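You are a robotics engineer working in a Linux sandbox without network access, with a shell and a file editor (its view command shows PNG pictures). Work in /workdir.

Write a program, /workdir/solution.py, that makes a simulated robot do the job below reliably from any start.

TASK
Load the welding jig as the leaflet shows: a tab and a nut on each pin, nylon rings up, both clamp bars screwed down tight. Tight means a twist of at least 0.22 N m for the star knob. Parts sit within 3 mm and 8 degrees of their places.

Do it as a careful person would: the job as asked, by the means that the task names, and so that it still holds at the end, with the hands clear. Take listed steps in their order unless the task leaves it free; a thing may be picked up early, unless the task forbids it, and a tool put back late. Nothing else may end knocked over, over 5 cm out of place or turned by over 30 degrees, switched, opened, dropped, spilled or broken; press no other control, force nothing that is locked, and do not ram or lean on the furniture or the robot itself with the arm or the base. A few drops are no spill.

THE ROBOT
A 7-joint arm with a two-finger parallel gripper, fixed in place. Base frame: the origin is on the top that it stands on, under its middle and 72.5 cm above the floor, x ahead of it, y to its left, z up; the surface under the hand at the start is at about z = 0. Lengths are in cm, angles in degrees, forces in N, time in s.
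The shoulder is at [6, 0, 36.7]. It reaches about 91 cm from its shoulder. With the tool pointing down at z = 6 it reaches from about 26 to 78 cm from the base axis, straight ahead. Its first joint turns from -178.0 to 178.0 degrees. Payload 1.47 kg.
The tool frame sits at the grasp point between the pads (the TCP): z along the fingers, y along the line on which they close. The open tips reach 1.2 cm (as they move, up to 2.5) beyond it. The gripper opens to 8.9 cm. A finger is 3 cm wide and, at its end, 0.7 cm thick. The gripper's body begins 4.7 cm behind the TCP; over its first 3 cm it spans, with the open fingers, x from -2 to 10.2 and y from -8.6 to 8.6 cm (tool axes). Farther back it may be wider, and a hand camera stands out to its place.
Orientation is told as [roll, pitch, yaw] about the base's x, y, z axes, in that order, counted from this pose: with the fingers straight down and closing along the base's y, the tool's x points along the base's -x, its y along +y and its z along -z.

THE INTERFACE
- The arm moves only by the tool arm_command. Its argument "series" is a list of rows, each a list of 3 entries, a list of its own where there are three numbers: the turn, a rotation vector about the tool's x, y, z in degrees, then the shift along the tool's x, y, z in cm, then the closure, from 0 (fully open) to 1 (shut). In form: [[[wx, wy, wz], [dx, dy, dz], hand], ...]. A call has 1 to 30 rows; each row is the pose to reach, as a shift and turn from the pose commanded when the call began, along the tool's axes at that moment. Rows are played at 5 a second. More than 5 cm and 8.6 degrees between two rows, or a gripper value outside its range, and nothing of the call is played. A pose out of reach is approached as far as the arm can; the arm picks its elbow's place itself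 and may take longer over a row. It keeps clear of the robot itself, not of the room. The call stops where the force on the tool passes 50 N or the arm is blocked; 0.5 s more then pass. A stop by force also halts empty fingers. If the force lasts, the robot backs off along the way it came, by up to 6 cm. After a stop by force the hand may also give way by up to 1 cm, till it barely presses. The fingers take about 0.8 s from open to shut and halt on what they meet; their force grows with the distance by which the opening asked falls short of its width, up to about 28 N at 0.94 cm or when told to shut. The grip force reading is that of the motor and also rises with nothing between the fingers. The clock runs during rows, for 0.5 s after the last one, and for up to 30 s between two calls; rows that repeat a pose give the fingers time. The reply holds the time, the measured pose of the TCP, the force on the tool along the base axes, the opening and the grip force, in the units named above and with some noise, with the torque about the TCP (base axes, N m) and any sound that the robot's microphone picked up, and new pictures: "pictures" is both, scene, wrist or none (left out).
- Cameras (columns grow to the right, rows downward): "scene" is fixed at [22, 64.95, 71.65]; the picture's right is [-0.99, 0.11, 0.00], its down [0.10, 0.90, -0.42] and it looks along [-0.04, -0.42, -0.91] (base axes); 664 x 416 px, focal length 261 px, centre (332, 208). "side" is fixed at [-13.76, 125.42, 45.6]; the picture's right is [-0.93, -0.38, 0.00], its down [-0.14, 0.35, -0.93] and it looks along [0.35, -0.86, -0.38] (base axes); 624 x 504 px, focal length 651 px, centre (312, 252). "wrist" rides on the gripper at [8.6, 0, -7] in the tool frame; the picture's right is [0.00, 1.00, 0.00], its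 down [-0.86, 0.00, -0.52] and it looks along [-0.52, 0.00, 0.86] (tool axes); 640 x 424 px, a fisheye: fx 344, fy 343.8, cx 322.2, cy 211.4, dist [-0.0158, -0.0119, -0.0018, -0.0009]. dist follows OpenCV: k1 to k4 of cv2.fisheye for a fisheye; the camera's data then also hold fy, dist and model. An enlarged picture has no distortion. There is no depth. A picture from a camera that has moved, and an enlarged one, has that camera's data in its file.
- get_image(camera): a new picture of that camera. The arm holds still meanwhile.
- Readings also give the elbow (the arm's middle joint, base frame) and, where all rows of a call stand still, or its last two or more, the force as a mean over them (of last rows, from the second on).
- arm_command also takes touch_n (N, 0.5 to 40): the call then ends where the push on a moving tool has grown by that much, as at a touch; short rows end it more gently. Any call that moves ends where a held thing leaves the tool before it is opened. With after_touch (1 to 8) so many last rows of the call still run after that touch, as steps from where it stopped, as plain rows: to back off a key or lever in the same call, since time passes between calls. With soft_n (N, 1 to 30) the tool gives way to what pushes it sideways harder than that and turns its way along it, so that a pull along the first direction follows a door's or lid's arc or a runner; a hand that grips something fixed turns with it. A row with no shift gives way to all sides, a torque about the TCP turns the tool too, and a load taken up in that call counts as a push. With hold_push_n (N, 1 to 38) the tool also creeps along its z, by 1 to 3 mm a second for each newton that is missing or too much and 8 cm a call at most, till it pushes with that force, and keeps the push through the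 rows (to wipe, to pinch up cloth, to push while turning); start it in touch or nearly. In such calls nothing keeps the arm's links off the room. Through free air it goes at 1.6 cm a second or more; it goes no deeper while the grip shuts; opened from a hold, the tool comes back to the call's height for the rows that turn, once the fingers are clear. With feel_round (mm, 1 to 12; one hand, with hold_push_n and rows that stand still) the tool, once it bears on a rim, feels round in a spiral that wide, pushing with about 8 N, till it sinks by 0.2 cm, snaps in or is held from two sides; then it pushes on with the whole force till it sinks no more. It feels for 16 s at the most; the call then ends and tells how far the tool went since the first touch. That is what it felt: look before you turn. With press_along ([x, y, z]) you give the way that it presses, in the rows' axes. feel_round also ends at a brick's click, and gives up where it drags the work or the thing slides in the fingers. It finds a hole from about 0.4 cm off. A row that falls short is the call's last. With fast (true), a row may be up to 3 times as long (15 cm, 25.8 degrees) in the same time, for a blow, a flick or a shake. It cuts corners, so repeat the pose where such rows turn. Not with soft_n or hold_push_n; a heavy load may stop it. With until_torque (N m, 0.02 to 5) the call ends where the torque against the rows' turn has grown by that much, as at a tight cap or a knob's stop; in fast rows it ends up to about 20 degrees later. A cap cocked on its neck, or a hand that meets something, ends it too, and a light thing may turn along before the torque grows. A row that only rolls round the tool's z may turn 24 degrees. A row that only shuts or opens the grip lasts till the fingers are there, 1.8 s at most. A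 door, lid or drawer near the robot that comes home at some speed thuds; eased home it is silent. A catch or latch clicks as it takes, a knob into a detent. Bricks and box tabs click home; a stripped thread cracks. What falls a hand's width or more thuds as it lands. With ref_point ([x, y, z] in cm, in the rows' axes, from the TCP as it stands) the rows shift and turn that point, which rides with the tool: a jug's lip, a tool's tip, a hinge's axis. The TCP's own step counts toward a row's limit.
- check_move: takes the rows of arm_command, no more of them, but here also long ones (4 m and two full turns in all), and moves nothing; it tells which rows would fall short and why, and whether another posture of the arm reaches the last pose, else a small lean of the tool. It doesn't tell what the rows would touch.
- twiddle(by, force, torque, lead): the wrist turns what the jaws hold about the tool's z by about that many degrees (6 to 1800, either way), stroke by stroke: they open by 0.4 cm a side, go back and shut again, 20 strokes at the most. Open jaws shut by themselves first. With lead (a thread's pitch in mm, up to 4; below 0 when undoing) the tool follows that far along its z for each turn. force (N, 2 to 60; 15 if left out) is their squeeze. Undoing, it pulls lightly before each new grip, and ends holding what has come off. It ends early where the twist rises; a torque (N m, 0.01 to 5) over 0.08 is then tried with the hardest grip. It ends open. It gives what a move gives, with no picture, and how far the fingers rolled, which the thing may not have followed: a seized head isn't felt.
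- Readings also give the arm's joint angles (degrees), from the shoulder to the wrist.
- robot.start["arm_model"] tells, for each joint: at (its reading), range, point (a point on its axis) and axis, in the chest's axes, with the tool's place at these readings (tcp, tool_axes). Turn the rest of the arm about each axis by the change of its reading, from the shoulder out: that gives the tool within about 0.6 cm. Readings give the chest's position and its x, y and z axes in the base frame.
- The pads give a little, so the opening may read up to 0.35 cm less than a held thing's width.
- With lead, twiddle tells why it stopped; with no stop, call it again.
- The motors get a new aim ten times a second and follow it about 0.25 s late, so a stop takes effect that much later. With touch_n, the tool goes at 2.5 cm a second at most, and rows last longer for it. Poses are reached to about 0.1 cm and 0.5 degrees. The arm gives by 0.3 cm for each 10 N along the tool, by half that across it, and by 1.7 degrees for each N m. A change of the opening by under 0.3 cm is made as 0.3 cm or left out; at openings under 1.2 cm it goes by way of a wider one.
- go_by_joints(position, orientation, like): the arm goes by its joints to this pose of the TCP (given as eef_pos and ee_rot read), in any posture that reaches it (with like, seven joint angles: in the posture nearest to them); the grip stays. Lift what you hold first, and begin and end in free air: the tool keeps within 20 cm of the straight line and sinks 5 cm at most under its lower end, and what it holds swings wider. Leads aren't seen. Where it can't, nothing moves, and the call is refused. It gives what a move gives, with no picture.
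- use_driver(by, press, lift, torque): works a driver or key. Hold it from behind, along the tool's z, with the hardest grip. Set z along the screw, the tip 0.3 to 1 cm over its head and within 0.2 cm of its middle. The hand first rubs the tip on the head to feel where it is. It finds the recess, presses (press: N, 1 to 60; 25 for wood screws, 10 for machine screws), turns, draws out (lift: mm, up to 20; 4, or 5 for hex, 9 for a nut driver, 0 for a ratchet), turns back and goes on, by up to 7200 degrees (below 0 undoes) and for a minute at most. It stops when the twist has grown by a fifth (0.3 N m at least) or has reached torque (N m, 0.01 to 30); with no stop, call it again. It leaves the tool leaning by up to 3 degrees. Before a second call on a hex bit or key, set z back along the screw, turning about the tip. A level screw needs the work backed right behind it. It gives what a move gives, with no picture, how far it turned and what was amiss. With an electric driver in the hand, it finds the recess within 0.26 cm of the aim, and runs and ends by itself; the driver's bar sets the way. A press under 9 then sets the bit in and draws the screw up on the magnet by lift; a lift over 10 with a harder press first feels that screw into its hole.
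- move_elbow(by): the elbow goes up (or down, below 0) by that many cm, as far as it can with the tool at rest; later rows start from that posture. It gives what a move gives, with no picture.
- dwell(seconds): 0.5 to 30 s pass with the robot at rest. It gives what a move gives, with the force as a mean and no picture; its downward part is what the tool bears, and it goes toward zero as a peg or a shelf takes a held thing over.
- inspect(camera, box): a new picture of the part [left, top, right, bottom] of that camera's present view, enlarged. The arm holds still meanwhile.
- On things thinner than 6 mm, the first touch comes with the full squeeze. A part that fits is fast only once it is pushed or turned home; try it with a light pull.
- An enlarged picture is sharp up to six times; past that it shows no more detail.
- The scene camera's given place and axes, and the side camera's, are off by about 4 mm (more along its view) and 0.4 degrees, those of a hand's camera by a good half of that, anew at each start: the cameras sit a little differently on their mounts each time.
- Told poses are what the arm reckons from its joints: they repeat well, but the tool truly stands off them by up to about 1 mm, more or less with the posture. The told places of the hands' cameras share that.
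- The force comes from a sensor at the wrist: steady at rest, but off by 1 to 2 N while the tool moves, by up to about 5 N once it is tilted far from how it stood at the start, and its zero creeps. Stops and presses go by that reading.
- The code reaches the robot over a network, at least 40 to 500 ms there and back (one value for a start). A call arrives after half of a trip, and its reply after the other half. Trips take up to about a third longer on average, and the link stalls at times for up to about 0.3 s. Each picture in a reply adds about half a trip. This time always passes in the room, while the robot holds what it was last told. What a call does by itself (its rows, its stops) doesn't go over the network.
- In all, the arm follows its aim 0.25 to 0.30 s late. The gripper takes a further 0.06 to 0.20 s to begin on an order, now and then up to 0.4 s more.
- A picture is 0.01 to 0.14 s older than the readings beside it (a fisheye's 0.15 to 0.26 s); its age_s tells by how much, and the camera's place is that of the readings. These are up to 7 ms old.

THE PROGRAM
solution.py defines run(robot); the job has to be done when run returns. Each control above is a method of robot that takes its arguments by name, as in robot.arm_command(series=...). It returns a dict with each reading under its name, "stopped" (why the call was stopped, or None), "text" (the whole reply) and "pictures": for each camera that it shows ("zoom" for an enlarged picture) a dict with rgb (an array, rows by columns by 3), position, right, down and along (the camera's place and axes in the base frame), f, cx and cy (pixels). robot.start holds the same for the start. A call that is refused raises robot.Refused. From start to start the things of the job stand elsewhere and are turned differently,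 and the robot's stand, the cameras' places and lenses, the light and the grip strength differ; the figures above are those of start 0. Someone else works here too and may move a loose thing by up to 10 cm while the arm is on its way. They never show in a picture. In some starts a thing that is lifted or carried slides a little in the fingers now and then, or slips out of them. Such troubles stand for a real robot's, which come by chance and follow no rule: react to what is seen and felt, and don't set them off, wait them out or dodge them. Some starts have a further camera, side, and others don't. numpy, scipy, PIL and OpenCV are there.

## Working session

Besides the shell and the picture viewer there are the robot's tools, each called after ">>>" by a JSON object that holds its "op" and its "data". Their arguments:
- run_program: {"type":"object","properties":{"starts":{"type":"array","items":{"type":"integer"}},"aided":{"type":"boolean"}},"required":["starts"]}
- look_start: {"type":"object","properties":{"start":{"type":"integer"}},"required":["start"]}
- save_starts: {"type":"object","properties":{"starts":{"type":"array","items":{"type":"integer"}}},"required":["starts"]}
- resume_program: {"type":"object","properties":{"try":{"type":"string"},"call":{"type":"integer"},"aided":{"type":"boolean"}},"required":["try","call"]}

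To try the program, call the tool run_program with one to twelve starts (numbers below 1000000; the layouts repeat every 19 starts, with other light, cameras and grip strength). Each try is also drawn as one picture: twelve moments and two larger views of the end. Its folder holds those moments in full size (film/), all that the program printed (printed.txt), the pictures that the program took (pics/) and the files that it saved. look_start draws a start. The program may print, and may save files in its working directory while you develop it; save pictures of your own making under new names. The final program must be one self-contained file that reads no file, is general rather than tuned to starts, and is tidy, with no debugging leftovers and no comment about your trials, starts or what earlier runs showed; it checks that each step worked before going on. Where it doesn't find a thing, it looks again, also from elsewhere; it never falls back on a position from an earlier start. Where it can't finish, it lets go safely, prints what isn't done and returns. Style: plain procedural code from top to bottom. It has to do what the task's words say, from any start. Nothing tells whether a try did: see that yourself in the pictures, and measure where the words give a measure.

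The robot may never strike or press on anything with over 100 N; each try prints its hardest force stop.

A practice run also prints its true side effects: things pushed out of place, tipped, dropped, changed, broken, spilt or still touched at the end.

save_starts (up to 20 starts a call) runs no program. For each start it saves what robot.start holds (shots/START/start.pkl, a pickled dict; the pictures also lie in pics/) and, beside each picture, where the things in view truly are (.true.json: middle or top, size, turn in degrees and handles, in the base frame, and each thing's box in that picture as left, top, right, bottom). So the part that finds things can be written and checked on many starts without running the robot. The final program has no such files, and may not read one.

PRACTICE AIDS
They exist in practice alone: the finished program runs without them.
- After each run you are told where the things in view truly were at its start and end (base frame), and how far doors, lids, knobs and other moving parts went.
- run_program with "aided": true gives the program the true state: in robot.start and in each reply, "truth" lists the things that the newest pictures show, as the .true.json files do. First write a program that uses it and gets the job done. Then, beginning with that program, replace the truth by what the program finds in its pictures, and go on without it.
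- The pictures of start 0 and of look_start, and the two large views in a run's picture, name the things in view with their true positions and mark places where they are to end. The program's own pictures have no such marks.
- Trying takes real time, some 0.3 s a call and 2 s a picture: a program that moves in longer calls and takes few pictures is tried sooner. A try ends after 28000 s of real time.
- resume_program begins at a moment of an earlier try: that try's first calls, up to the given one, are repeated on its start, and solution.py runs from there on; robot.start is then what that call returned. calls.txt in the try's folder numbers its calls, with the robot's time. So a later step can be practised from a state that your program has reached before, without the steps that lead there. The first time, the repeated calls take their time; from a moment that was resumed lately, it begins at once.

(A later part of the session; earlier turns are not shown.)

```bash
cd /workdir && cat src/85_act* src/90_run*
```

```text
# ---------------------------------------------------------------- handling the parts

def lose(job, part, where):
    """A part isn't where it was thought to be: forget it, get the hand clear and look for it."""
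    job["parts"] = [other for other in job["parts"] if other is not part]
    job["held"] = None
    if job["tool"][2, 3] < 10:
        job["opening"] = min(job["width"] + 0.8, FULL_OPENING)
        follow(job, [raised(job["commanded"], 3)], 0.5, touch_n=10)
    seek_part(job, part["kind"], np.r_[where[:2], 0])


def still_held(job):
    """True if the fingers still have the part, even if it has turned in them; if not, it is looked for."""
    if job["held"] is not None and abs(job["width"] - job["held width"]) > 0.4:
        set_opening(job, 0)
        job.update({"held width": job["width"], "direct": False})
        if job["width"] < 0.4:
            lose(job, job["held"], (job["tool"] @ job["grip"])[:3, 3])
    return job["held"] is not None


def hover_over(job, part, seat):
    """Plan a grasp, go above it and look again, until plan and hand agree. Returns the plan, or None."""
    if is_contorted(job, 105):
        straighten_arm(job)
    for look in range(6):
        plan = plan_grasp(job, part, seat)
        if plan is None:
            return None
        job["opening"] = plan["opening"]
        if look and is_near(plan["hover"], job["commanded"], 0.8, 8):
            return plan
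        if not travel(job, plan["hover"], [plan["tool"]] + plan["exit"]):
            part.setdefault("failed", []).append(plan["tool"])
            return None
        if not look_again(job, part):
            job["misses"].append(part["T"])
            lose(job, part, part["T"][:3, 3])
            return None
    return None


def pick(job, part, seat):
    """Take a loose part. True if it is in the fingers, lifted."""
    plan = hover_over(job, part, seat)
    if plan is None:
        return False
    follow(job, [plan["hover"]])
    follow(job, [between(plan["tool"], plan["hover"], 0.5)], 0.5, touch_n=5)
    job["commanded"] = job["tool"]
    if not job["reply"]["stopped"] and not follow(job, [plan["tool"]], 0.4, touch_n=5):
        follow(job, [raised(job["commanded"], 0.15)])
    if is_near(plan["tool"], job["tool"], 0.45, 3):
        set_opening(job, 0)
    if not plan["width"] - 0.45 < job["width"] < plan["spread"] + 0.4:
        part.setdefault("failed", []).append(plan["tool"])
        set_opening(job, plan["opening"])
        follow(job, [plan["hover"]], 2)
        return False
    grip = inverse(job["tool"]) @ plan["tool"] @ plan["grip"]
    job.update({"held": part, "grip": grip, "held width": job["width"], "direct": plan["direct"]})
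    lifted = follow(job, plan["exit"], 0.5, touch_n=12)
    if still_held(job) and not lifted and job["tool"][2, 3] < plan["exit"][-1][2, 3] - 1:
        follow(job, [plan["tool"]], 0.5, touch_n=12)
        let_go(job, plan["opening"] - job["width"], LIFT)
        part.setdefault("failed", []).append(plan["tool"])
    return job["held"] is not None


def dislodge(job, part):
    """Drag a part that can't be taken where it lies into the open, if that can be done, and locate it anew."""
    plan, place = plan_drag(job, part), part["T"][:3, 3]
    job["misses"].append(part["T"])
    if plan is not None:
        tool, shift = plan
        job["opening"] = 0
        if travel(job, raised(tool, LIFT), [tool, pose(shift) @ tool]) and not follow(job, [raised(tool, -1.5)], 0.3, touch_n=3):
            pressed = raised(job["commanded"], -0.2)
            follow(job, [pressed], 0.1)
            follow(job, [pose(shift) @ pressed], 0.25, touch_n=BUMP_FORCE)
            place = place + (job["tool"] - pressed)[:3, 3]
    lose(job, part, place)


def check_grip(job):
    """Measure how the part sits in the fingers. True if it was seen there."""
    kind, tool = job["held"]["kind"], job["tool"]
    shape, axes = SHAPES[kind], tool[:3, :3]
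    expected = tool @ job["grip"]
    view = photograph(job, expected[:3, 3], 0.8 * norm(HALF_SIZE[kind]) + 1.2)
    twist = 8 if kind == "knob" else 1.5
    starts = [nudged(expected, np.r_[0, 0, 0, 0, turn, 0], axes) for turn in range(-30, 31, 5)]
    near = search(view, shape, [expected], grid(axes[:, 0], axes[:, 1], 0.25, 0.04), 0.04)
    far = search(view, shape, starts, grid(axes[:, 0], axes[:, 2], 1.5, 0.08), 0.06, keep=4)
    fits = [fit([view], shape, T, [0.3, 0.1, 0.03, 0.5, 0.7, twist], 0.12, axes) for T in near]
    for T in far:
        T, quality = fit([view], shape, T, [0.4, 0.2, 0.4, 1, 6, twist], 0.2, axes)
        fits.append((T, quality - 0.05))
    T, quality = max(fits, key=lambda entry: entry[1], default=(expected, 0))
    if quality > GOOD_FIT - 0.1:
        job["grip"] = inverse(tool) @ T
    job["held"]["T"] = tool @ job["grip"]
    return quality > GOOD_FIT - 0.1


def jig_correction(job, seat):
    """The small shift by which the jig is seen off its known pose from here."""
    view = photograph(job, seat[:3, 3], 9)
    view["blocks"] += [planes for part in job["parts"] for planes in solids_of(part)]
    here = flat(*seat[:3, 3])
    T, quality = fit([view], JIG, job["jig"], [0.08, 0.08, 0.04, 0, 0, 0.02], 0.15)
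    return pose((T @ inverse(job["jig"]) @ here)[:3, 3] - seat[:3, 3]) if quality > 0.4 else np.eye(4)


def let_go(job, spare, rise, back=0):
    """Open the fingers a little, draw them back along themselves, and lift them off the part."""
    job["held"].update(T=job["tool"] @ job["grip"], quality=1)
    job["held"] = None
    set_opening(job, job["width"] + spare)
    drawn = job["commanded"] @ pose((0, 0, -back))
    return follow(job, [drawn, raised(drawn, rise)], 1.5 if back == 0 else 0.6)


def set_down(job, seat):
    """Put the held part on the bench, to take it again in a better way."""
    part = job["held"]
    for tool in set_down_places(job, seat):
        arrived = travel(job, raised(tool, LIFT), [tool])
        if not still_held(job):
            return False
        if arrived:
            break
    else:
        return False
    follow(job, [raised(tool, 1.5)], 0.5, touch_n=4) and follow(job, [raised(tool, -0.5)], 0.15, touch_n=3)
    if not still_held(job):
        return False
    lean = off_upright(part["kind"], job["tool"] @ job["grip"])
    let_go(job, 1.5, 2, DRAW_BACK)
    part["T"] = flat(*part["T"][:2, 3], 0, bearing(part["T"][:3, 0])) @ RESTS[part["kind"]][0]
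    part["failed"] = []
    if lean > 10:
        lose(job, part, part["T"][:3, 3])
    return True


def lower_on_seat(job, goal):
    """Slide the held part down its pin or stud. Returns the height that it still lacks."""
    kind = job["held"]["kind"]
    tool, entry = goal @ inverse(job["grip"]), seating_height(kind)

    def lacking():
        return (job["tool"] @ job["grip"])[2, 3] - goal[2, 3]

    if home_in(job, tool, (entry + 0.9, entry + 0.6, entry + 0.35)) > 0.25:
        return lacking()
    follow(job, [raised(tool, -0.25)], 0.12, touch_n=4)
    on_line = norm((job["tool"] - tool)[:2, 3]) < 0.25
    if lacking() > 0.15 and job["width"] > job["held width"] - 0.4 and on_line and kind != "tab":
        rows = rows_for(np.eye(4), [np.eye(4)] * 15, job["opening"])
        downward = (-job["commanded"][2, :3]).tolist()
        take_reading(job, job["robot"].arm_command(series=rows, hold_push_n=8, feel_round=3, press_along=downward))
        if lacking() > 0.15:
            follow(job, [raised(job["commanded"], -lacking() - 0.25)], 0.12, touch_n=5)
    return lacking()


def put_on_seat(job, seat):
    """Carry the held part over its seat and lower it. True once it is let go there."""
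    kind = job["held"]["kind"]
    clear = seating_height(kind) + 1.3
    for _ in range(4):
        goal = plan_seating(job, kind, job["grip"], job["width"], seat, surroundings(job), job["commanded"])
        if goal is None:
            return False
        tool = goal @ inverse(job["grip"])
        arrived = travel(job, raised(tool, clear), [tool])
        if not (still_held(job) and arrived and job["direct"] and check_grip(job)):
            return False
        tool = goal @ inverse(job["grip"])
        if not is_near(raised(tool, clear), job["commanded"], 0.6, 4) or room_at(job, tool, [job["width"]], surroundings(job)) < -0.1:
            continue
        off_fence = pose(-FENCE_GAP[kind] * job["jig"][:3, 1])
        lacking = lower_on_seat(job, off_fence @ jig_correction(job, seat) @ goal)
        if lacking < 0.25 or job["width"] < job["held width"] - 0.4:
            let_go(job, job["held width"] + 0.7 - job["width"], seating_height(kind) + 2.5)
            return True
        follow(job, [raised(job["commanded"], clear - lacking)], 1)
    return False


def sits_on(kind, T, seat):
    turn = abs(wrap((bearing(T[:3, 0]) - bearing(seat[:3, 0])) * 360 / SYMMETRY[kind])) * SYMMETRY[kind] / 360
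    return norm((T - seat)[:3, 3]) < 0.26 and off_upright(kind, T) < 6 and (turn < 6 or kind == "knob")


def check_seated(job, part, seat):
    """Look at a part on the jig. True if it sits in its place."""
    kind = part["kind"]
    shape = SHAPES[kind]
    view = with_blocks(job, photograph(job, seat[:3, 3], 0.8 * norm(HALF_SIZE[kind]) + 1.5), part)
    turns = range(0, 60, 5) if SYMMETRY[kind] == 60 else range(-8, 9, 2)
    heights = np.arange(-1, 2.4, 0.06)[:, None] * (0, 0, 1)
    likely = search(view, shape, [seat @ flat(0, 0, 0, turn) for turn in turns], heights, 0.06)
    fits = [fit([view], shape, T, [0.08, 0.08, 0.3, 2, 2, 4], 0.15) for T in likely]
    needed = max([FAIR_FIT] + [quality - 0.06 for _, quality in fits])
    seated = [T for T, quality in fits if quality > needed and sits_on(kind, T, seat)]
    part.update(seated=bool(seated), T=seated[0] if seated else part["T"])
    return part["seated"]


def next_part(job, kind, seat):
    """The loose part to take next: one that lies in the way of the seat, else the nearest that gave no trouble."""
    def distance(part):
        return norm((part["T"] - seat)[:2, 3])

    loose = [part for part in job["parts"] if part["kind"] == kind and not part["seated"]]
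    in_the_way = [part for part in loose if over_jig(job, part["T"]) and distance(part) < 2 * HALF_SIZE[kind][0]]
    return min(in_the_way or loose, key=lambda part: distance(part) + 100 * part.get("troubles", 0))


def fill(job, kind, seat):
    """Bring a part of this kind onto the seat. Returns the part, or None."""
    for _ in range(24):
        if missing(job, kind) and not seek_part(job, kind, seat[:3, 3], 50):
            return None
        part = job["held"] or next_part(job, kind, seat)
        if job["held"] is None and sits_on(kind, part["T"], seat):
            part["seated"] = True
            return part
        elif job["held"] is None and not pick(job, part, seat):
            part["troubles"] = part.get("troubles", 0) + 1
            if part["troubles"] >= 3 and any(part is other for other in job["parts"]):
                dislodge(job, part)
        elif job["direct"] and put_on_seat(job, seat):
            if check_seated(job, part, seat):
                return part
            lose(job, part, seat[:3, 3])
        elif job["held"] is not None:
            set_down(job, seat)
    return None


def screw_down(job, knob):
    """Take a knob that sits on its stud and turn it. True if the twist rose to the tightening torque."""
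    star, width = apply(knob["T"], (0, 0, STAR_HEIGHT)), 2 * HALF_SIZE["knob"][0]
    job["opening"] = width + 1.4
    if is_contorted(job, 45):
        straighten_arm(job)
    for twist in (90, 60, 120, 30, 0, -60):
        tool = grasp_pose(star, bearing(star - SHOULDER) + twist, width, DEPTHS["knob"][0])
        if posture(job, tool) is not None and travel(job, raised(tool, LIFT), [tool]):
            break
    else:
        return False
    tight = False
    if follow(job, [tool], 0.4, touch_n=5):
        for _ in range(8):
            reply = take_reading(job, job["robot"].twiddle(by=720, force=15, torque=TIGHTENING_TORQUE, lead=THREAD_PITCH_MM))
            if reply["stopped"]:
                tight = "rose to the torque" in reply["stopped"]
                break
        knob["T"] = raised(knob["T"], job["tool"][2, 3] - tool[2, 3])
    set_opening(job, FULL_OPENING)
    follow(job, [raised(job["commanded"], LIFT)], 1.5)
    return tight


def tighten(job, knob, seat):
    """True once a knob is tight and is seen to be down on its bar."""
    return any(screw_down(job, knob) and check_seated(job, knob, raised(seat, -KNOB_TRAVEL)) for _ in range(4))


def stand_clear(job):
    """Put down whatever is still held, and lift the hand away."""
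    if job["held"] is not None:
        set_down(job, job["tool"])
    if job["held"] is not None:
        follow(job, [raised(job["commanded"], -job["tool"][2, 3])], 0.4, touch_n=4)
        let_go(job, 1.0, LIFT)
    follow(job, [raised(job["commanded"], 8)], 1.5, touch_n=10)


# ---------------------------------------------------------------- the job

def start_job(robot):
    job = {"robot": robot, "model": read_arm_model(robot.start), "opening": FULL_OPENING, "fixed": robot_body(),
           "jig": None, "parts": [], "misses": [], "held": None, "grip": None, "bumped": False, "mount error": np.eye(4)}
    take_reading(job, robot.start)
    job["lens"] = make_view(robot.start["pictures"]["wrist"])
    job["mount"] = inverse(job["tool"]) @ job["lens"]["T"]
    return job


def load_jig(job):
    """Do the leaflet's steps in order. Returns what isn't done, or None."""
    if not find_jig(job):
        return "the jig wasn't found"
    if not find_leaflet(job):
        return "the leaflet wasn't found"
    if not calibrate(job):
        return "the jig couldn't be measured"
    if not survey(job):
        return "the board with the tabs wasn't found"
    for kind in ("tab", "nut", "bar", "knob"):
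        for x, y in [(x, 0) for x in PINS] if kind in ("tab", "nut") else [(x, STUD_Y) for x in STUDS]:
            seat = job["jig"] @ flat(x, y, SEAT_HEIGHT[kind], 90 if kind == "tab" else 0)
            part = fill(job, kind, seat)
            if part is None:
                return f"the {kind} at {x} cm along the jig isn't in place"
            if kind == "knob" and not tighten(job, part, seat):
                return f"the knob at {x} cm along the jig isn't tight"
    return None


def run(robot):
    job = start_job(robot)
    try:
        trouble = load_jig(job)
    except robot.Refused as refusal:
        trouble = f"the jig isn't fully loaded, as the robot refused a move ({refusal})"
    stand_clear(job)
    print(f"Not done: {trouble}." if trouble else "The jig is loaded and both knobs are tight.")
```

```bash
cd /workdir && cat src/78_survey* src/75_jig* src/80_plan*
```

```text
# ---------------------------------------------------------------- keeping track of the parts

def missing(job, kind):
    return NEEDED[kind] - sum(part["kind"] == kind for part in job["parts"])


def over_jig(job, T):
    x, y, _ = apply(inverse(job["jig"]), T[:3, 3])
    return abs(x) < PLATE[0] and PLATE[1] < y < PLATE[2]


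def candidates(job, view, kind):
    """Poses beside the jig at which this picture seems to show a part that isn't known yet, the best first."""
    eye = view["T"][:3, 3]
    places = likely_places(view, kind, raised(RESTS[kind][0], RISER_TOP if kind == "tab" else 0), eye, min(40, 1.1 * eye[2]))
    for score, T in sorted(places, key=lambda place: -place[0])[:40]:
        known = with_blocks(job, view)
        if over_jig(job, T) or hidden(T[None, :3, 3], eye, known["blocks"], -0.2)[0] or not has_colour_of(view, kind, T):
            continue
        T, quality = fit([known], SHAPES[kind], T, [0.5, 0.5, 0, 0, 0, 8], 0.3)
        if score + quality > 0.9:
            yield T


def look_again(job, part):
    """Refine a loose part's pose from an enlarged picture, unless it is mostly hidden. False if it isn't there."""
    kind, T = part["kind"], part["T"]
    view = with_blocks(job, photograph(job, T[:3, 3], norm(HALF_SIZE[kind]) + 1.5), part)
    if "quality" in part and len(seen_edges(view, SHAPES[kind], T)) < 0.6 * len(facing_edges(SHAPES[kind], T, view["T"][:3, 3])):
        return True
    turns = np.arange(-30, 30, 5) if SYMMETRY[kind] == 60 else np.arange(-12, 13, 1.5)
    T, quality = fit_part(view, kind, [nudged(T, np.r_[0, 0, 0, 0, 0, turn], np.eye(3)) for turn in turns], 1.1)
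    good = quality > min(GOOD_FIT, 0.7 * part.get("quality", 1))
    if good:
        part["T"] = T
    return good


def note_parts(job, view):
    """Add the missing parts that this picture shows, lying as they were laid out, to the known ones."""
    for kind in NEEDED:
        for T in itertools.islice(candidates(job, view, kind), missing(job, kind) and missing(job, kind) + 2):
            part = {"kind": kind, "T": T, "seated": False}
            if missing(job, kind) and look_again(job, part):
                job["parts"].append(part)


def fade_known(job, view):
    """The view with the edges of all known things faded, so that what is new stands out."""
    view = with_blocks(job, view)
    known = np.zeros(view["rgb"].shape[:2], np.float32)
    things = [(JIG_OUTLINE, job["jig"]), (BOARD, job["board"])] + [(SHAPES[part["kind"]], part["T"]) for part in job["parts"]]
    for shape, T in things:
        radius = round(0.13 * pixels_per_cm(view, T[:3, 3]))
        for pixel in project(view, apply(T, seen_edges(view, shape, T)[:, :3])):
            cv2.circle(known, np.round(pixel).astype(int).tolist(), radius, 1, -1)
    novelty = 1 - 0.7 * known
    return dict(view, novelty=novelty, field=view["field"] * novelty[..., None])


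def could_lie(job, kind, T, slack):
    """True if a part could stay at this pose, on the bench or borne by jig, board or parts, and is no known or oft-missed one."""
    others = [obstacle(planes, 0) for part in job["parts"] for planes in solids_of(part)]
    known = any(is_near(T, part["T"], 1.4, 180) for part in job["parts"] if part["kind"] == kind)
    if known or clearance(T[None, :3, 3], others) < 0.5 - slack or sum(is_near(T, other, 1.4, 180) for other in job["misses"]) >= 3:
        return False
    points, things = apply(T, SHAPES[kind]["edges"][::2, :3]), surroundings(job)
    props = [dict(thing, margin=0) for thing in things if thing["bears"]]
    resting = points[:, 2].min() < slack and any(abs(off_upright(kind, T) - lean_of(rest)) < 24 * slack for rest in RESTS[kind])
    return (resting or clearance(points, props) < slack + 0.2) and clearance(points, [dict(thing, margin=0) for thing in things]) > -slack


def locate(job, kind, views, centre, extent):
    """Fits of a part that lies in any way near the centre, as (quality, pose), the best first."""
    fits, each = [], max(4, round(60 / extent ** 1.3))
    for any_lean in (False, True):
        starts = []
        for T in likely_poses(views, kind, centre, extent, any_lean)[:600]:
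            slants = [T[:3, 2] @ other[:3, 2] for other in starts if is_near(T, other, 1.5, 180)]
            if len(starts) < 30 and len(slants) < each and sum(slant > 0.97 for slant in slants) < 2 and could_lie(job, kind, T, 1.3):
                starts.append(T)
        for start in starts:
            T, quality = fit(views, SHAPES[kind], start, [0.5, 0.5, 0.5, 12, 12, 12], 0.4)
            if could_lie(job, kind, T, 0.5) and sum(has_colour_of(view, kind, T) for view in views) > len(views) / 2:
                fits.append((quality, T))
        if any(quality > 0.68 for quality, _ in fits):
            break
    return sorted(fits, key=lambda entry: -entry[0])


def settled(kind, T):
    """A measured pose made exactly level, and put on the surface under it, where it nearly is."""
    for axis in (T[:3, 2], T[:3, 1]):
        if abs(axis[2]) > 0.99:
            T = nudged(T, np.r_[0, 0, 0, np.degrees(np.cross(axis, (0, 0, np.sign(axis[2]))))], np.eye(3))
    underside = apply(T, SHAPES[kind]["edges"][:, :3])[:, 2].min()
    gap = min(np.array([0, BOARD_TOP, PLATE_TOP, RISER_TOP, PAD_TOP, PAD_TOP + 0.6]) - underside, key=abs)
    return raised(T, gap) if abs(gap) < 0.25 else T


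def search_spot(job, kind, centre, extent, turn):
    """Look at a spot from three sides for a part that may lie in any way. Returns the fits, the best first."""
    centre, views = np.r_[centre[:2], 2.0], []
    for twists in ((0, 20, -20), (110, 80, 50, 30), (-110, -80, -50, -30)):
        if any(look_at(job, centre, distance + 1.2 * extent, 10, np.add(twists, turn), slanted=True) for distance in (14, 20, 27)):
            views.append(fade_known(job, photograph(job, centre, extent + 3)))
    return locate(job, kind, views, centre, extent) if len(views) > 1 else []


def search_areas(job, near):
    """Where to look for a part that was last near a place, as (centre, extent): there first, then ever farther off."""
    on_jig = [(apply(job["jig"], (x, 0, 0)), 6) for x in (-12, 0, 12)]
    on_bench = [(spot, 11) for spot in near + grid(job["jig"][:3, 0], job["jig"][:3, 1], 80, 16)
                if (job["bench"][:, :3] @ spot < job["bench"][:, 3] + 8).all() and norm(spot - near) > 1]
    return [(near, 4), (near, 11)] + sorted(on_jig + on_bench, key=lambda area: norm(area[0] - near))


def seek_part(job, kind, near, turn=0):
    """Search for a missing part, checking each likely place from close by; a turn gives other views. True if it was found."""
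    job["opening"] = FULL_OPENING
    checked = []
    for centre, extent in search_areas(job, np.r_[near[:2], 0]):
        likely = []
        for quality, T in search_spot(job, kind, centre, extent, turn):
            passed_over = likely if quality > CLOSE_FIT else likely + checked
            if quality > FAINT_FIT and all(norm(T[:2, 3] - spot[:2]) > 2 for spot in passed_over):
                likely.append(T[:3, 3])
        for spot in likely[:4]:
            checked.append(spot)
            for quality, T in search_spot(job, kind, spot, 2, turn)[:1]:
                if quality > CLOSE_FIT:
                    job["parts"].append({"kind": kind, "T": settled(kind, T), "seated": False, "quality": quality})
                    return True
    return False


def place_board(tabs):
    """The board's pose from the tabs that lie on it."""
    turn = flat(0, 0, 0, bearing(sum(heading(2 * bearing(T[:3, 0])) for T in tabs)) / 2)
    spots = apply(inverse(turn), [T[:3, 3] for T in tabs])
    return turn @ flat(*(spots.min(0) + spots.max(0))[:2] / 2)


def survey(job):
    """From high above, find the parts, the board and the cartons. True if the board was found."""
    jig, views = job["jig"], []
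    for x, y in ((0, 4), (30, 10), (-30, 10), (0, 16), (30, -10), (-30, -10), (48, 4), (0, -14), (-14, 16), (14, 16)):
        if len(views) >= 3 and not any(missing(job, kind) for kind in NEEDED):
            break
        if look_at(job, apply(jig, (x, y, 0)), 40, SAFE_HEIGHT):
            views.append(photograph(job))
            note_parts(job, views[-1])
    tabs = [part["T"] for part in job["parts"] if part["kind"] == "tab"]
    if len(tabs) < 3:
        return False
    job["board"] = place_board(tabs)
    job["fixed"] += [obstacle(moved_solid(job["board"], planes), 0.05, bears=True) for planes in BOARD["solids"]]
    job["fixed"] += [obstacle(planes, 0.9) for planes in find_cartons(views, jig, tabs)]
    standing = [part["T"][:3, 3] for part in job["parts"]] + [apply(job["leaflet"], (x, 0, 0)) for x in (-21, 21)]
    job["bench"] = solid(hull_of(standing + [apply(jig, (x, -14, 0)) for x in (-17, 17)]), -1, 9)
    return True


# ---------------------------------------------------------------- the jig and the hand camera

def fit_rough_jig(view, rough):
    """The jig's pose near a rough one, whichever way round it stands, and the quality of the fit."""
    starts = [rough @ flat(0, 0, 0, flip + yaw) for flip in (0, 180) for yaw in np.arange(-15, 16, 1.5)]
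    likely = search(view, JIG, starts, grid((1, 0, 0), (0, 1, 0), 3.5, 0.25), 0.2, keep=6)
    return max((fit([view], JIG, T, [1, 1, 0.4, 0, 0, 3], 0.6) for T in likely), key=lambda entry: entry[1], default=(rough, 0))


def find_jig(job):
    """Spot the jig in the scene camera, else by a sweep of the hand camera, and confirm it from above."""
    for angle in (None, 0, 40, 80, 120, -40, -80, -120):
        if angle is None:
            view = make_view(job["robot"].start["pictures"]["scene"])
        elif look_at(job, 48 * heading(angle), 42, SAFE_HEIGHT):
            view = photograph(job)
        else:
            continue
        score, rough = spot_jig(view)
        if score > 0.1 and look_at(job, rough[:3, 3], 40, SAFE_HEIGHT):
            jig, quality = fit_rough_jig(photograph(job, rough[:3, 3], 22), rough)
            if quality > 0.45:
                job["jig"] = flat(*jig[:2, 3], 0, bearing(jig[:3, 0]))
                return True
    return False


def find_leaflet(job):
    """Find the leaflet behind the jig, and keep clear of it and of what is behind it. True if it was found."""
    jig = job["jig"]
    for x, y in ((0, 4), (0, 16), (-14, 16), (14, 16), (0, -8)):
        if not look_at(job, apply(jig, (x, y, 0)), 40, SAFE_HEIGHT):
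            continue
        T, quality = fit_leaflet(photograph(job), jig)
        if quality > 0.45:
            job["leaflet"] = flat(*T[:2, 3], 0, bearing(T[:3, 0]))
            steeper = np.vstack([solid(rectangle(-21.5, 21.5, 0, 20), 0, 27.2), (0, -0.88, 0.475, 0)])
            wall = np.array([(0, -1.0, 0, -apply(inverse(jig) @ job["leaflet"], (0, 24, 0))[1])])
            job["fixed"] += [obstacle(moved_solid(job["leaflet"], steeper), 0.35), obstacle(moved_solid(jig, wall), 0)]
            return True
    return False


def calibrate(job):
    """Look at the jig closely from several sides; settle its pose and how the camera sits on the hand."""
    jig, matches = job["jig"], []
    for twist, x in ((-130, -7), (-45, 7), (45, -7), (130, 7)):
        target = apply(jig, (x, 0, PAD_TOP))
        if not look_at(job, target, 19, twists=[twist]):
            continue
        view = photograph(job, target, 9)
        for likely in search(view, JIG, [jig], grid((1, 0, 0), (0, 1, 0), 1.5, 0.08), 0.08):
            seen, quality = fit([view], JIG, likely, [0.5, 0.5, 0.5, 0.5, 0.5, 1], 0.3)
            if quality > 0.45:
                matches.append((view, *match_edges(view, JIG, seen, 3)))
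    if len(matches) < 2:
        return False

    def misses(v):
        error = pose(v[3:6], v[6:])
        return edge_misses([(dict(view, T=view["told"] @ error), *rest) for view, *rest in matches], jig @ flat(v[0], v[1], 0, v[2]))

    values, weights = np.zeros(9), 0.03 * np.concatenate([match[4] for match in matches])
    for scale in (60, 20, 8, 5):
        values = solve(misses, weights, values, [1, 1, 2] + [0.25] * 6, scale)
    job["jig"], job["mount error"] = jig @ flat(values[0], values[1], 0, values[2]), pose(values[3:6], values[6:])
    return np.median(np.abs(misses(values))) < 4


# ---------------------------------------------------------------- planning grasps

def off_upright(kind, T):
    """How far a part leans; tabs and bars are the same either way up."""
    return min(lean_of(T), 180 - lean_of(T)) if SYMMETRY[kind] == 180 else lean_of(T)


def closing_ways(kind, T):
    """The point at which to take a part, and the ways to close on it there: (direction, width, extra cost)."""
    sizes, axes, height = 2 * np.array(HALF_SIZE[kind]), T[:3, :3], 0
    if kind == "knob":
        height, width = (HUB_HEIGHT, HUB_WIDTH) if lean_of(T) > 150 else (STAR_HEIGHT, sizes[0])
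        ways = [(axes @ heading(bearing(axes[2]) + turn), width, 0) for turn in range(0, 180, 15)]
    elif kind == "nut":
        ways = [(axes @ heading(turn + 30 * i), sizes[i], 35 * (1 - i)) for turn in (0, 60, 120) for i in (0, 1)]
        ways.append((axes[:, 2], sizes[2], 0))
    else:
        ways = [(axes[:, i], sizes[i], 0) for i in range(3) if sizes[i] < FULL_OPENING]
    return apply(T, (0, 0, height)), [way for way in ways if abs(way[0][2]) < 0.72]


def grasp_pose(point, azimuth, width, depth, tilt=0, roll=0):
    """The tool's pose that has the point on its pads and the leading corner of the fingers this deep below it."""
    sine, cosine = abs(np.sin(np.radians(tilt))), np.cos(np.radians(tilt))
    inset = min(1.5, max(depth, 0.3) / (2 * sine + 1e-9))
    on_pads = (np.sign(tilt) * (inset - 1.5), 0, finger_reach(width) - (depth - inset * sine) / cosine)
    return hand_pose(point, azimuth, tilt, roll) @ pose(-np.array(on_pads))


def grasps(job, kind, T):
    """Ways to take a part, the plainest first. Fingers that close askew or rolled turn the part as they meet it."""
    middle, closings = closing_ways(kind, T)
    outward, twist_now = bearing(middle - SHOULDER), twist_of(job["commanded"])
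    ways = []
    for (direction, width, extra), side in itertools.product(closings, (-90, 90)):
        azimuth = bearing(direction) + side
        slope = np.sign(side) * -np.degrees(np.arcsin(direction[2]))
        along, length = heading(azimuth), 1.2
        if SYMMETRY[kind] == 180:
            axis = np.abs(along @ T[:3, :3]).argmax()
            along, length = T[:3, axis], HALF_SIZE[kind][axis]
        twist = wrap(azimuth - outward)
        for tilt in TILTS:
            cost = extra + abs(tilt) + abs(slope) + 0.06 * (abs(twist) + abs(twist - twist_now))
            if off_upright(kind, T) > 25:
                cost += 4 * max(6, best_set_down(kind, inverse(hand_pose(middle, azimuth, tilt, slope)) @ T)[1])
            rolls = {*ROLLS[kind], -round(slope)} if abs(slope) < 30 else ROLLS[kind]
            for skew, roll, offset, depth in itertools.product(SKEWS[kind], rolls, OFFSETS[kind], DEPTHS[kind]):
                if abs(offset) < length - 0.4:
                    total = cost + 3 * abs(skew) + 5 * abs(roll) + 15 * abs(offset) + 20 * (DEPTHS[kind][0] - depth)
                    ways.append((total, middle + offset * along, azimuth, width, depth, tilt, slope, skew, roll))
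    for cost, point, azimuth, width, depth, tilt, slope, skew, roll in sorted(ways, key=lambda way: way[0]):
        spread = width + (0.3 if kind == "nut" and skew else 3.2 * abs(np.tan(np.radians(skew))))
        yield {"tool": grasp_pose(point, azimuth + skew, width, depth, tilt, slope + roll), "cost": cost, "width": width,
               "grip": inverse(grasp_pose(point, azimuth, width, depth, tilt, slope)) @ T, "square": abs(roll) < 4,
               "spread": spread + 2 * HALF_SIZE[kind][2] * abs(np.sin(np.radians(roll)))}


def way_in(job, tool, widths, obstacles):
    """A pose above the grasp from which the hand can go straight in, or None."""
    if room_at(job, tool, widths, obstacles) < 0:
        return None
    back = -tool[:3, 2] / max(0.75, -tool[2, 2])
    for direction in (np.array([0, 0, 1]), back)[::1 if lean_of(tool) > 158 else -1]:
        if all(room_at(job, pose(share * LIFT * direction) @ tool, widths, obstacles) >= 0 for share in (1, 0.6, 0.3)):
            return pose(LIFT * direction) @ tool
    return None


def way_out(job, kind, T, grasp, obstacles):
    """Waypoints that bring the grasped part into free air, if need be from under something; or None."""
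    tool, points = grasp["tool"], part_points(kind, T)
    tight = min(0, clearance(points, obstacles)) - 0.03
    rise = (grasp["hover"] - tool)[:3, 3]
    slides = [distance * heading(bearing(tool[:3, 1]) + turn) + (0, 0, 0.1) for distance in (1, 3, 5) for turn in (90, -90, 0, 180)]
    for slide, lift in [(0 * rise, rise), (0 * rise, np.array([0, 0, LIFT]))] + [(slide, rise) for slide in slides]:
        shifts = np.vstack([np.linspace(0 * slide, slide, 4)[1:], np.linspace(slide, slide + lift, 9)[1:]])
        if (all(clearance(points + shift, obstacles) >= tight for shift in shifts) and clearance(points + shifts[-1], obstacles) >= 0
                and all(room_at(job, pose(shift) @ tool, [grasp["width"]], obstacles) >= 0 for shift in shifts[[2, 4, -1]])):
            return [pose(slide) @ tool, pose(slide + lift) @ tool]
    return None


def seating_height(kind):
    """How far above its seat a part is held to be clear of the pin or stud."""
    top = PIN_TOP if kind in ("tab", "nut") else STUD_TOP
    return top + HALF_SIZE[kind][2] - SEAT_HEIGHT[kind]


def plan_seating(job, kind, grip, width, seat, obstacles, start):
    """The way round in which a part with this grip can best be put on its seat, or None."""
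    upright = np.eye(4) if lean_of(start @ grip) < 90 or SYMMETRY[kind] != 180 else pose(turn=(180, 0, 0))
    options = []
    for yaw in range(0, 360, 20 if kind == "knob" else SYMMETRY[kind]):
        T = seat @ flat(0, 0, 0, yaw) @ upright
        tool = T @ inverse(grip)
        twist = twist_of(tool)
        options.append((0.1 * (abs(twist - twist_of(start)) + abs(twist)) + strain(job, tool), yaw, T, tool))
    for _, _, T, tool in sorted(options):
        if (room_at(job, tool, (width, width + 0.7), obstacles) >= 0
                and room_at(job, raised(tool, seating_height(kind) + 2), [width + 0.7], obstacles) >= 0):
            return T
    return None


def best_set_down(kind, grip):
    """The tilt and roll of the hand that bring a held part nearest to upright, and the lean that is left.

    A nut or knob that can't be brought near upright is laid squarely on its side, which counts as a lean of 50.
    """
    tilt, roll = np.radians(SET_DOWN_TURNS).T
    up = np.column_stack([np.sin(tilt) * np.cos(roll), -np.sin(roll), -np.cos(tilt) * np.cos(roll)]) @ grip[:3, :3]
    leans = np.degrees(np.arccos(np.clip(np.abs(up[:, 2]) if SYMMETRY[kind] == 180 else up[:, 2], -1, 1)))
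    if SYMMETRY[kind] == 60:
        sideways = np.abs(up @ np.array([heading(turn) for turn in (30, 90, 150)]).T).max(1)
        leans = np.where(leans < 50, leans, 50 + np.degrees(np.arccos(sideways.clip(0, 1))))
    return SET_DOWN_TURNS[leans.argmin()], leans.min()


def plan_grasp(job, part, seat, limit=HOPELESS_COST):
    """The best clear grasp that costs less than the limit, counting what it takes to seat the part; or None."""
    kind, T = part["kind"], part["T"]
    obstacles = surroundings(job, part)
    best = None
    for grasp in grasps(job, kind, T):
        tool = grasp["tool"]
        if grasp["cost"] >= limit:
            break
        if any(is_near(tool, other, 0.7, 7) for other in part.get("failed", [])):
            continue
        for spare in (1.6, 0.8):
            grasp["opening"] = grasp["spread"] + spare
            grasp["hover"] = way_in(job, tool, (grasp["opening"], grasp["width"]), obstacles)
            if grasp["hover"] is not None:
                break
        grasp["exit"] = None if grasp["hover"] is None else way_out(job, kind, T, grasp, obstacles)
        if grasp["exit"] is None:
            continue
        goal = plan_seating(job, kind, grasp["grip"], grasp["width"], seat, obstacles, tool) if grasp["square"] else None
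        grasp["direct"] = goal is not None
        grasp["cost"] += 0.5 * strain(job, tool) + (strain(job, goal @ inverse(grasp["grip"])) if grasp["direct"] else REGRASP_COST)
        if grasp["cost"] < limit and attainable(job, tool) and attainable(job, grasp["hover"]):
            best, limit = grasp, grasp["cost"]
    return best


def free_places(job, seat):
    """Tool poses that stand the held part on free spots of the bench, the roomy and near ones first."""
    kind, grip, obstacles = job["held"]["kind"], job["grip"], surroundings(job)
    widths = (job["width"], job["width"] + 1.5)
    things = [thing for thing in obstacles if len(thing["planes"]) > 1]
    turns = best_set_down(kind, grip)[0]
    spots = [spot for spot in job["jig"][:3, 3] + grid(job["jig"][:3, 0], job["jig"][:3, 1], 45, 2.5)
             if (job["bench"][:, :3] @ spot < job["bench"][:, 3]).all() and 27 < norm((spot - SHOULDER)[:2]) < 64]
    space = [clearance(spot + np.array([(0, 0, 0.5), (0, 0, 8)]), things) - HALF_SIZE[kind][1] for spot in spots]
    cost = [norm(spot - job["tool"][:3, 3]) + norm(spot - seat[:3, 3]) - 12 * min(room, 6) for spot, room in zip(spots, space)]
    for spot in [spots[i] for i in np.argsort(cost) if space[i] > 1.5]:
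        for twist in (0, 45, -45, 90, -90):
            tool = hand_pose((0, 0, 0), bearing(spot - SHOULDER) + twist, *turns)
            points = np.vstack([part_points(kind, tool @ grip)] + [apply(tool, hand_points(round(width, 1))) for width in widths])
            tool[:3, 3] = spot - (*(tool @ grip)[:2, 3], points[:, 2].min())
            passed = (raised(tool, 0.2), raised(tool, LIFT), tool @ pose((0, 0, -DRAW_BACK)))
            if clearance(part_points(kind, tool @ grip), things) >= 1.5 and all(room_at(job, T, widths, obstacles) >= 0 for T in passed):
                yield tool


def set_down_places(job, seat):
    """Tool poses that put the held part on the bench, first those from which it can be taken to its seat."""
    part, grip = job["held"], job["grip"]
    places = list(itertools.islice(free_places(job, seat), 16))
    for tool in places if best_set_down(part["kind"], grip)[1] < 30 else []:
        T = tool @ grip
        lying = {"kind": part["kind"], "T": flat(*T[:2, 3], 0, bearing(T[:3, 0])) @ RESTS[part["kind"]][0]}
        if (plan_grasp(job, lying, seat, 50) or {}).get("direct"):
            yield tool
    yield from places


def plan_drag(job, part):
    """A pose with the shut fingertips on top of a part, and a shift toward more room and easier reach; or None."""
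    obstacles, points = surroundings(job, part), part_points(part["kind"], part["T"])
    beneath = np.r_[part["T"][:2, 3], points[:, 2].min() - 0.3][None]
    things = [thing for thing in obstacles if thing["planes"][:, :2].any() and clearance(beneath, [dict(thing, margin=0)]) > 0]
    face, tight = points[points[:, 2] > points[:, 2].max() - 0.05], min(0, clearance(points, things)) - 0.03
    middle, nearest = face.mean(0), face[norm(face - SHOULDER).argmin()]

    def gain(shift):
        distance = norm((middle + shift - SHOULDER)[:2])
        return min(clearance(points + shift, things), 5) - abs(distance - np.clip(distance, *EASY_REACH))

    shifts = [DRAG * heading(angle) for angle in range(0, 360, 20)]
    shifts = [shift for shift in shifts if all(clearance(points + share * shift, things) >= tight for share in (0.1, 0.3, 0.6, 1))]
    for top, shift in itertools.product((middle, 0.3 * middle + 0.7 * nearest), sorted(shifts, key=gain, reverse=True)[:5]):
        for tilt, twist in itertools.product((0, 15, -15, 30, -28, 45, 58), (0, 30, -30, 60, -60, 90, -90, 120, -120)):
            tool = grasp_pose(top, bearing(top - SHOULDER) + twist, 0, 0, tilt)
            if all(room_at(job, raised(T, height), [0], obstacles) >= 0 for T in (tool, pose(shift) @ tool) for height in (0, LIFT)):
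                return tool, shift
    return None
```

```bash
cd /workdir && cat src/60_arm* src/70_move*
```

```text
# ---------------------------------------------------------------- reach and clearance

def arm_pose(model, joints):
    """Tool pose at these joint angles, with a point on each joint's axis and the axes."""
    turns = Rotation.from_rotvec(model["axis"] * (joints - model["at"])[:, None], degrees=True).as_matrix()
    T, points, axes = np.eye(4), [], []
    for turn, point, axis in zip(turns, model["point"], model["axis"]):
        points.append(T[:3, :3] @ point + T[:3, 3])
        axes.append(T[:3, :3] @ axis)
        step = np.eye(4)
        step[:3, :3], step[:3, 3] = turn, point - turn @ point
        T = T @ step
    return T @ model["tool"], np.array(points), np.array(axes)


def read_arm_model(start):
    told, chest = start["arm_model"], np.array(start["chest position"])
    tool = pose(np.array(told["tcp"]) + chest)
    tool[:3, :3] = Rotation.from_matrix(np.array(told["tool_axes"]).T).as_matrix()
    return {"at": np.array(told["at"]), "range": np.array(told["range"]), "tool": tool,
            "point": np.array(told["point"]) + chest, "axis": unit(np.array(told["axis"]))}


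def twist_of(tool):
    """Where the camera points, counted from straight away from the first joint."""
    wrist = apply(tool, (0, 0, -WRIST_LENGTH))
    return wrap(bearing(tool[:3, 1]) + 90 - bearing(wrist - SHOULDER))


def posture(job, tool):
    """Joint angles with the elbow straight up that reach the pose with some reserve, or None."""
    model = job["model"]
    joints = np.array([bearing(apply(tool, (0, 0, -WRIST_LENGTH)) - SHOULDER), 25, 0, 120, 0, 35, -twist_of(tool)])
    used = [0, 1, 3, 4, 5, 6]
    for _ in range(30):
        now, points, axes = arm_pose(model, joints)
        miss = np.r_[tool[:3, 3] - now[:3, 3], 20 * np.radians(turn_of(tool @ inverse(now)))]
        if norm(miss) < 0.15:
            inside = (joints > model["range"][:, 0] + JOINT_RESERVE) & (joints < model["range"][:, 1] - JOINT_RESERVE)
            return joints if inside.all() else None
        slope = np.hstack([np.cross(axes, now[:3, 3] - points), 20 * axes])[used].T
        step = np.degrees(np.linalg.solve(slope.T @ slope + 2 * np.eye(6), slope.T @ miss))
        joints[used] += step * min(1, 25 / np.abs(step).max())
    return None


def strain(job, tool):
    """A cost for poses so near the robot that the elbow folds fully, where the arm moves less truly."""
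    joints = posture(job, tool)
    return 100 if joints is None else 3 * max(0, joints[3] - EASY_FOLD)


def box_points(xs, ys, zs, step):
    ticks = [np.linspace(low, high, int(np.ceil(abs(high - low) / step)) + 1) for low, high in (xs, ys, zs)]
    return np.stack(np.meshgrid(*ticks), -1).reshape(-1, 3)


@functools.lru_cache(maxsize=64)
def hand_points(width):
    """Points that fill the fingers, the gripper and its camera, in the tool frame."""
    tip, inner = finger_reach(width), width / 2
    finger = np.vstack([box_points((-1.5, 1.5), (inner, inner + 0.7), (tip - 2.2, tip), 0.75),
                        box_points((-1.2, 1.2), (inner + 1.35, inner + 1.35), (tip - 3.7, tip - 1.3), 0.8),
                        box_points((-1.6, 1.6), (inner, inner + 1.9), (tip - 5.2, tip - 3.8), 1.6),
                        box_points((-1, 1), (inner + 3, max(6.3, inner + 4.2)), (tip - 7.5, tip - 5.8), 2)])
    return np.vstack([finger, finger * (1, -1, 1), box_points((-2.2, 2.2), (-6, 6), (-8, -4.7), 3),
                      box_points((-3.8, 3.8), (-5.5, 5.5), (-17, -11), 4), box_points((-5.6, -5.6), (-2, 2), (-13, -8), 3),
                      box_points((7.4, 10.6), (-2.2, 2.2), (-11, -6.3), 2.4), box_points((-4, 4), (-4, 4), (-29, -21), 4)])


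def obstacle(planes, margin, own=False, bears=False):
    """A solid to keep clear of; it may be the robot's own, or one that a fallen part can lie on."""
    return {"planes": planes, "margin": margin, "own": own, "bears": bears}


def robot_body():
    """The robot's own foot, slab, column and mast."""
    pieces = [(polygon(12, 12), 0, 7, 0.4), (rectangle(-14.5, 14, -14, 21), 7, 10, 0.5),
              (polygon(7, 12, 6, 0), 10, 44, 1.0), (polygon(6, 8, -8, 15), 10, 130, 2.0)]
    return [obstacle(solid(outline, bottom, top), margin, own=True) for outline, bottom, top, margin in pieces]


def clearance(points, obstacles):
    """Least distance of the points from the obstacles, beyond the margin that each needs."""
    least = np.inf
    middle = points.mean(0)
    radius = norm(points - middle).max()
    for thing in obstacles:
        planes = thing["planes"]
        if (planes[:, :3] @ middle - planes[:, 3]).max() - radius - thing["margin"] < least:
            least = min(least, (points @ planes[:, :3].T - planes[:, 3]).max(1).min() - thing["margin"])
    return least


def surroundings(job, without=None):
    """Everything that the hand has to keep clear of."""
    things = job["fixed"] + [obstacle(np.array([(0, 0, 1.0, 0)]), 0.05)]
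    if job["jig"] is not None:
        things = things + [obstacle(moved_solid(job["jig"], planes), 0.05, bears=True) for planes in JIG["solids"]]
    for part in job["parts"]:
        if part is not without and part is not job["held"]:
            things = things + [obstacle(planes, 0.05 if part["seated"] else 0.25, bears=True) for planes in solids_of(part)]
    return things


def solids_of(part):
    return [moved_solid(part["T"], planes) for planes in SHAPES[part["kind"]]["solids"]]


def part_points(kind, T):
    return apply(T, SHAPES[kind]["edges"][::3, :3])


def room_at(job, tool, widths, obstacles):
    """Clearance of the hand and the forearm at this pose; far below zero where the arm can't get there."""
    room = min(clearance(apply(tool, hand_points(round(width, 1))), obstacles) for width in widths)
    if room < 0:
        return room
    joints = posture(job, tool)
    if joints is None:
        return -10.0
    points = arm_pose(job["model"], joints)[1]
    forearm = np.linspace(points[3], points[5], 8)
    return min(room, clearance(forearm, [thing for thing in obstacles if not thing["own"]]) - FOREARM_RADIUS)


# ---------------------------------------------------------------- moving the arm

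def take_reading(job, reply, planned=None):
    """Note a reply. The commanded pose is the planned one, or where the tool is if it fell short of that."""
    tool = pose(reply["eef_pos"])
    tool[:3, :3] = Rotation.from_euler("xyz", reply["ee_rot"], degrees=True).as_matrix() @ TOOL_DOWN
    job.update(reply=reply, tool=tool, width=reply["width"], commanded=tool)
    if planned is not None and not reply["stopped"] and is_near(planned, tool, 0.35, 1.5):
        job["commanded"] = between(planned, tool, 0.25)
    return reply


def is_near(first, second, distance, angle):
    return norm(first[:3, 3] - second[:3, 3]) <= distance and norm(turn_of(inverse(first) @ second)) <= angle


def between(first, second, share):
    step = inverse(first) @ second
    return first @ pose(share * step[:3, 3], share * turn_of(step))


def stepped(start, waypoints, stride):
    """Poses through the waypoints, at most a stride and 8 degrees apart."""
    poses = []
    for goal in waypoints:
        step = inverse(start) @ goal
        count = int(max(1, np.ceil(norm(step[:3, 3]) / stride), np.ceil(norm(turn_of(step)) / 8)))
        poses += [between(start, goal, (i + 1) / count) for i in range(count)]
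        start = goal
    return poses


def rows_for(start, poses, opening):
    """Rows for the arm; a turn is counted on past half a circle."""
    rows, turn = [], np.zeros(3)
    for T in poses:
        step = inverse(start) @ T
        short = turn_of(step)
        turn = min((short, short - 360 * unit(short)), key=lambda option: norm(option - turn))
        rows.append([turn.tolist(), step[:3, 3].tolist(), float(np.clip(1 - opening / FULL_OPENING, 0, 1))])
    return rows


def follow(job, waypoints, stride=4.5, **options):
    """Move through the waypoints. True if the tool got to the last one without a stop."""
    poses = stepped(job["commanded"], waypoints, stride)
    if "touch_n" not in options:
        poses.append(poses[-1])
    while poses:
        start = job["commanded"]
        count = next((i for i, T in enumerate(poses[:30]) if not is_near(start, T, np.inf, 160)), min(30, len(poses)))
        reply = job["robot"].arm_command(series=rows_for(start, poses[:count], job["opening"]), **options)
        take_reading(job, reply, poses[count - 1])
        if reply["stopped"] or not is_near(poses[count - 1], job["tool"], 0.8, 3):
            return False
        poses = poses[count:] and stepped(job["commanded"], poses[count:], stride + 0.3)
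    return True


def home_in(job, tool, heights):
    """Come down on a pose in stages, each time making up for what the arm missed. Returns the last sideways miss."""
    for height in heights:
        follow(job, [raised(tool, height)], 0.5)
        job["commanded"] = job["tool"]
    return norm((job["tool"] - tool)[:2, 3])


def set_opening(job, opening):
    """Open or shut the fingers with the arm at rest."""
    job["opening"] = opening
    here = job["commanded"]
    take_reading(job, job["robot"].arm_command(series=rows_for(here, [here] * 3, opening)), here)


def opinion(job, waypoints):
    """What the robot says about following the waypoints from where it is."""
    poses = waypoints[:-1][::-(-len(waypoints) // 28)] + waypoints[-1:]
    try:
        return job["robot"].check_move(series=rows_for(job["commanded"], poses, job["opening"]))["text"]
    except job["robot"].Refused:
        return "would fall short"


def in_reach(job, waypoints):
    return "fall short" not in opinion(job, waypoints)


def attainable(job, tool):
    """Close to its own body, only the robot can tell whether any posture reaches a pose."""
    return norm((tool[:3, 3] - SHOULDER)[:2]) > 32 or "no clear posture" not in opinion(job, [tool])


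def route(start, goal, height, bow):
    """Up to the height, across (straight, or bowed round the first joint) and down to the goal."""
    def described(tool):
        azimuth = bearing(tool[:3, 1]) + 90
        outward = bearing(apply(tool, (0, 0, -WRIST_LENGTH)) - SHOULDER)
        slant = turn_of(inverse(hand_pose((0, 0, 0), azimuth)) @ tool)
        return np.r_[tool[:2, 3], bearing(tool[:3, 3] - SHOULDER), norm((tool[:3, 3] - SHOULDER)[:2]),
                     outward + twist_of(tool), max(height, tool[2, 3]), slant]

    first, last = described(start), described(goal)
    count = int(np.ceil(max(norm(last[:2] - first[:2]) / 3.5, abs(last[4] - first[4]) / 7.5, norm(last[6:] - first[6:]) / 7.5, 1)))
    across = []
    for now in np.linspace(first, last, count + 1):
        xy = (1 - bow) * now[:2] + bow * (SHOULDER + now[3] * heading(now[2]))[:2]
        across.append(hand_pose((*xy, now[5]), now[4]) @ pose(turn=now[6:]))
    return stepped(start, across[:1], 3)[:-1], across, stepped(across[-1], [goal], 3)


def route_room(job, up, across, down, obstacles):
    other = hand_points(round(job["opening"], 1)) if job["held"] is None else part_points(job["held"]["kind"], job["grip"])
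    points = np.vstack([hand_points(round(job["width"], 1)), other])
    rooms = [clearance(apply(T, points), obstacles) for T in up + down + across[:1] + across[-1:]]
    return min(rooms + [clearance(apply(T, points), obstacles) - TRAVEL_MARGIN for T in across[1:-1]])


def traverse(job, poses):
    """Follow a route through free air. If the hand meets something there, it gives way and goes by touch from then on."""
    arrived = follow(job, poses, 4.5 if job["held"] is None else 2.5, **({"touch_n": BUMP_FORCE} if job["bumped"] else {}))
    force = np.array(job["reply"]["ft_force"])
    if norm(force) < BUMP_FORCE and "force" not in (job["reply"]["stopped"] or ""):
        return arrived
    job["bumped"] = True
    follow(job, [pose(unit(force) + (0, 0, 2)) @ job["commanded"]], 0.4, touch_n=BUMP_FORCE)
    return False


def travel(job, goal, onward=()):
    """Take the lowest clear route to the goal, from which the arm can follow the onward poses. True if it got there."""
    obstacles, onward = surroundings(job), stepped(goal, onward, 2)
    if is_near(job["commanded"], goal, 1.0, 8) and in_reach(job, [goal] + onward):
        return follow(job, [goal])
    for attempt in range(2):
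        lowest = min(job["commanded"][2, 3], goal[2, 3])
        for height in [lowest] + [h for h in (7, 9, 11, 13, 16, 20, 26, 34) if h > lowest]:
            for bow in (0, 1, -0.7):
                up, across, down = route(job["commanded"], goal, height, bow)
                if route_room(job, up, across, down, obstacles) >= 0 and in_reach(job, up + across + down + onward):
                    return traverse(job, up + across[:1] + across + across[-1:] + down)
        if attempt or not straighten_arm(job):
            break
    return False


def joint_steps(postures, step):
    """Postures along straight lines in joint space, with no joint turning by more than the step."""
    return [now for first, second in zip(postures, postures[1:])
            for now in np.linspace(first, second, int(np.ceil(np.abs(second - first).max() / step)) + 1)[1:]]


def is_contorted(job, limit):
    """True if upper arm or forearm is rolled by more than the limit from the plain posture."""
    return np.abs(job["reply"]["joint angles"][2:5:2]).max() > limit


def straighten_arm(job):
    """Rise, and bring elbow and wrist back to their plain posture. True if that worked."""
    obstacles = surroundings(job)

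    def room(postures):
        return min([6] + [clearance(apply(arm_pose(job["model"], joints)[0], hand_points(FULL_OPENING)), obstacles) for joints in postures])

    # With joints 2 and 6 at zero, the joints on either side of them can trade their turns without a swing.
    stretched = max((np.array([angle, 0, 0, 130, 0, 0, 0]) for angle in range(-100, 101, 10)),
                    key=lambda joints: 20 * room([joints]) - abs(joints[0] - bearing(job["tool"][:3, 3] - SHOULDER)))
    high = hand_pose((*(SHOULDER + 42 * heading(stretched[0]))[:2], SAFE_HEIGHT + 3), stretched[0])
    rises = [route(job["commanded"], high, height, 1) for height in (high[2, 3], 20, 14)]
    clear = (rise for rise in rises if route_room(job, *rise, obstacles) >= 0 and in_reach(job, sum(rise, [])))
    traverse(job, sum(next(clear, rises[0]), []))
    now, plain = np.array(job["reply"]["joint angles"]), posture(job, high)
    if np.abs(now - plain).max() < 15:
        return True
    ways = [[now, plain]]
    for order in itertools.permutations((1, 3, 5)):
        ways.append([np.where(np.isin(range(7), order[:done]), stretched, now) for done in range(4)] + [stretched, plain])
    rooms = [room(joint_steps(way, 5)) for way in ways]
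    if max(rooms) < 0:
        return False
    for joints in joint_steps(ways[np.argmax(rooms)], 40):
        tool = arm_pose(job["model"], joints)[0]
        angles = Rotation.from_matrix(tool[:3, :3] @ TOOL_DOWN).as_euler("xyz", degrees=True)
        try:
            reply = job["robot"].go_by_joints(position=tool[:3, 3].tolist(), orientation=angles.tolist(), like=joints.tolist())
        except job["robot"].Refused:
            continue
        if take_reading(job, reply)["stopped"]:
            return False
    return is_near(high, job["tool"], 2, 5)


def photograph(job, point=None, radius=None):
    """A picture from the hand camera; given a point and a radius, that part enlarged."""
    robot = job["robot"]
    if point is None:
        picture = robot.get_image(camera="wrist")["pictures"]["wrist"]
    else:
        lens = dict(job["lens"], T=job["tool"] @ job["mount"])
        height, width = lens["rgb"].shape[:2]
        half = int(np.clip(radius * pixels_per_cm(lens, point), 50, height / 2))
        x, y = np.clip(project(lens, point), half, (width - half, height - half)).astype(int).tolist()
        picture = robot.inspect(camera="wrist", box=[x - half, y - half, x + half, y + half])["pictures"]["zoom"]
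    view = make_view(picture)
    view["T"] = view["told"] @ job["mount error"]
    view["blocks"] = finger_solids(job["tool"], job["width"])
    return view


def with_blocks(job, view, without=None):
    """The view, told about all known things that may hide a part."""
    edge_field(view)
    return dict(view, blocks=view["blocks"] + [thing["planes"] for thing in surroundings(job, without)])


def look_at(job, target, distance, lowest=0.0, twists=(0, 35, -35, 70, -70, 110, -110, 150, -150), slanted=False):
    """Put the camera at this distance from the target, looking down on it (straight or slanted) as reach and room allow."""
    if abs(job["reply"]["joint angles"][4]) > 105:
        straighten_arm(job)
    obstacles = surroundings(job)
    outward = bearing(target - SHOULDER)
    for tilt, twist in itertools.product((3, 45, -9, 21, 57, 67) if slanted else (21, 33, 45, 3, 57, -9, 67), twists):
        tool = hand_pose((0, 0, 0), outward + twist, tilt)
        sight = tool[:3, :3] @ job["mount"][:3, :3] @ unit(np.array([0, -0.15, 1]))
        tool[:3, 3] = target - distance * sight - apply(tool, job["mount"][:3, 3])
        tool[2, 3] = max(tool[2, 3], lowest)
        roomy = norm((tool[:3, 3] - SHOULDER)[:2]) > NEAREST_LOOK and room_at(job, tool, [job["opening"]], obstacles) > TRAVEL_MARGIN
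        if roomy and travel(job, tool):
            return True
    return False
```

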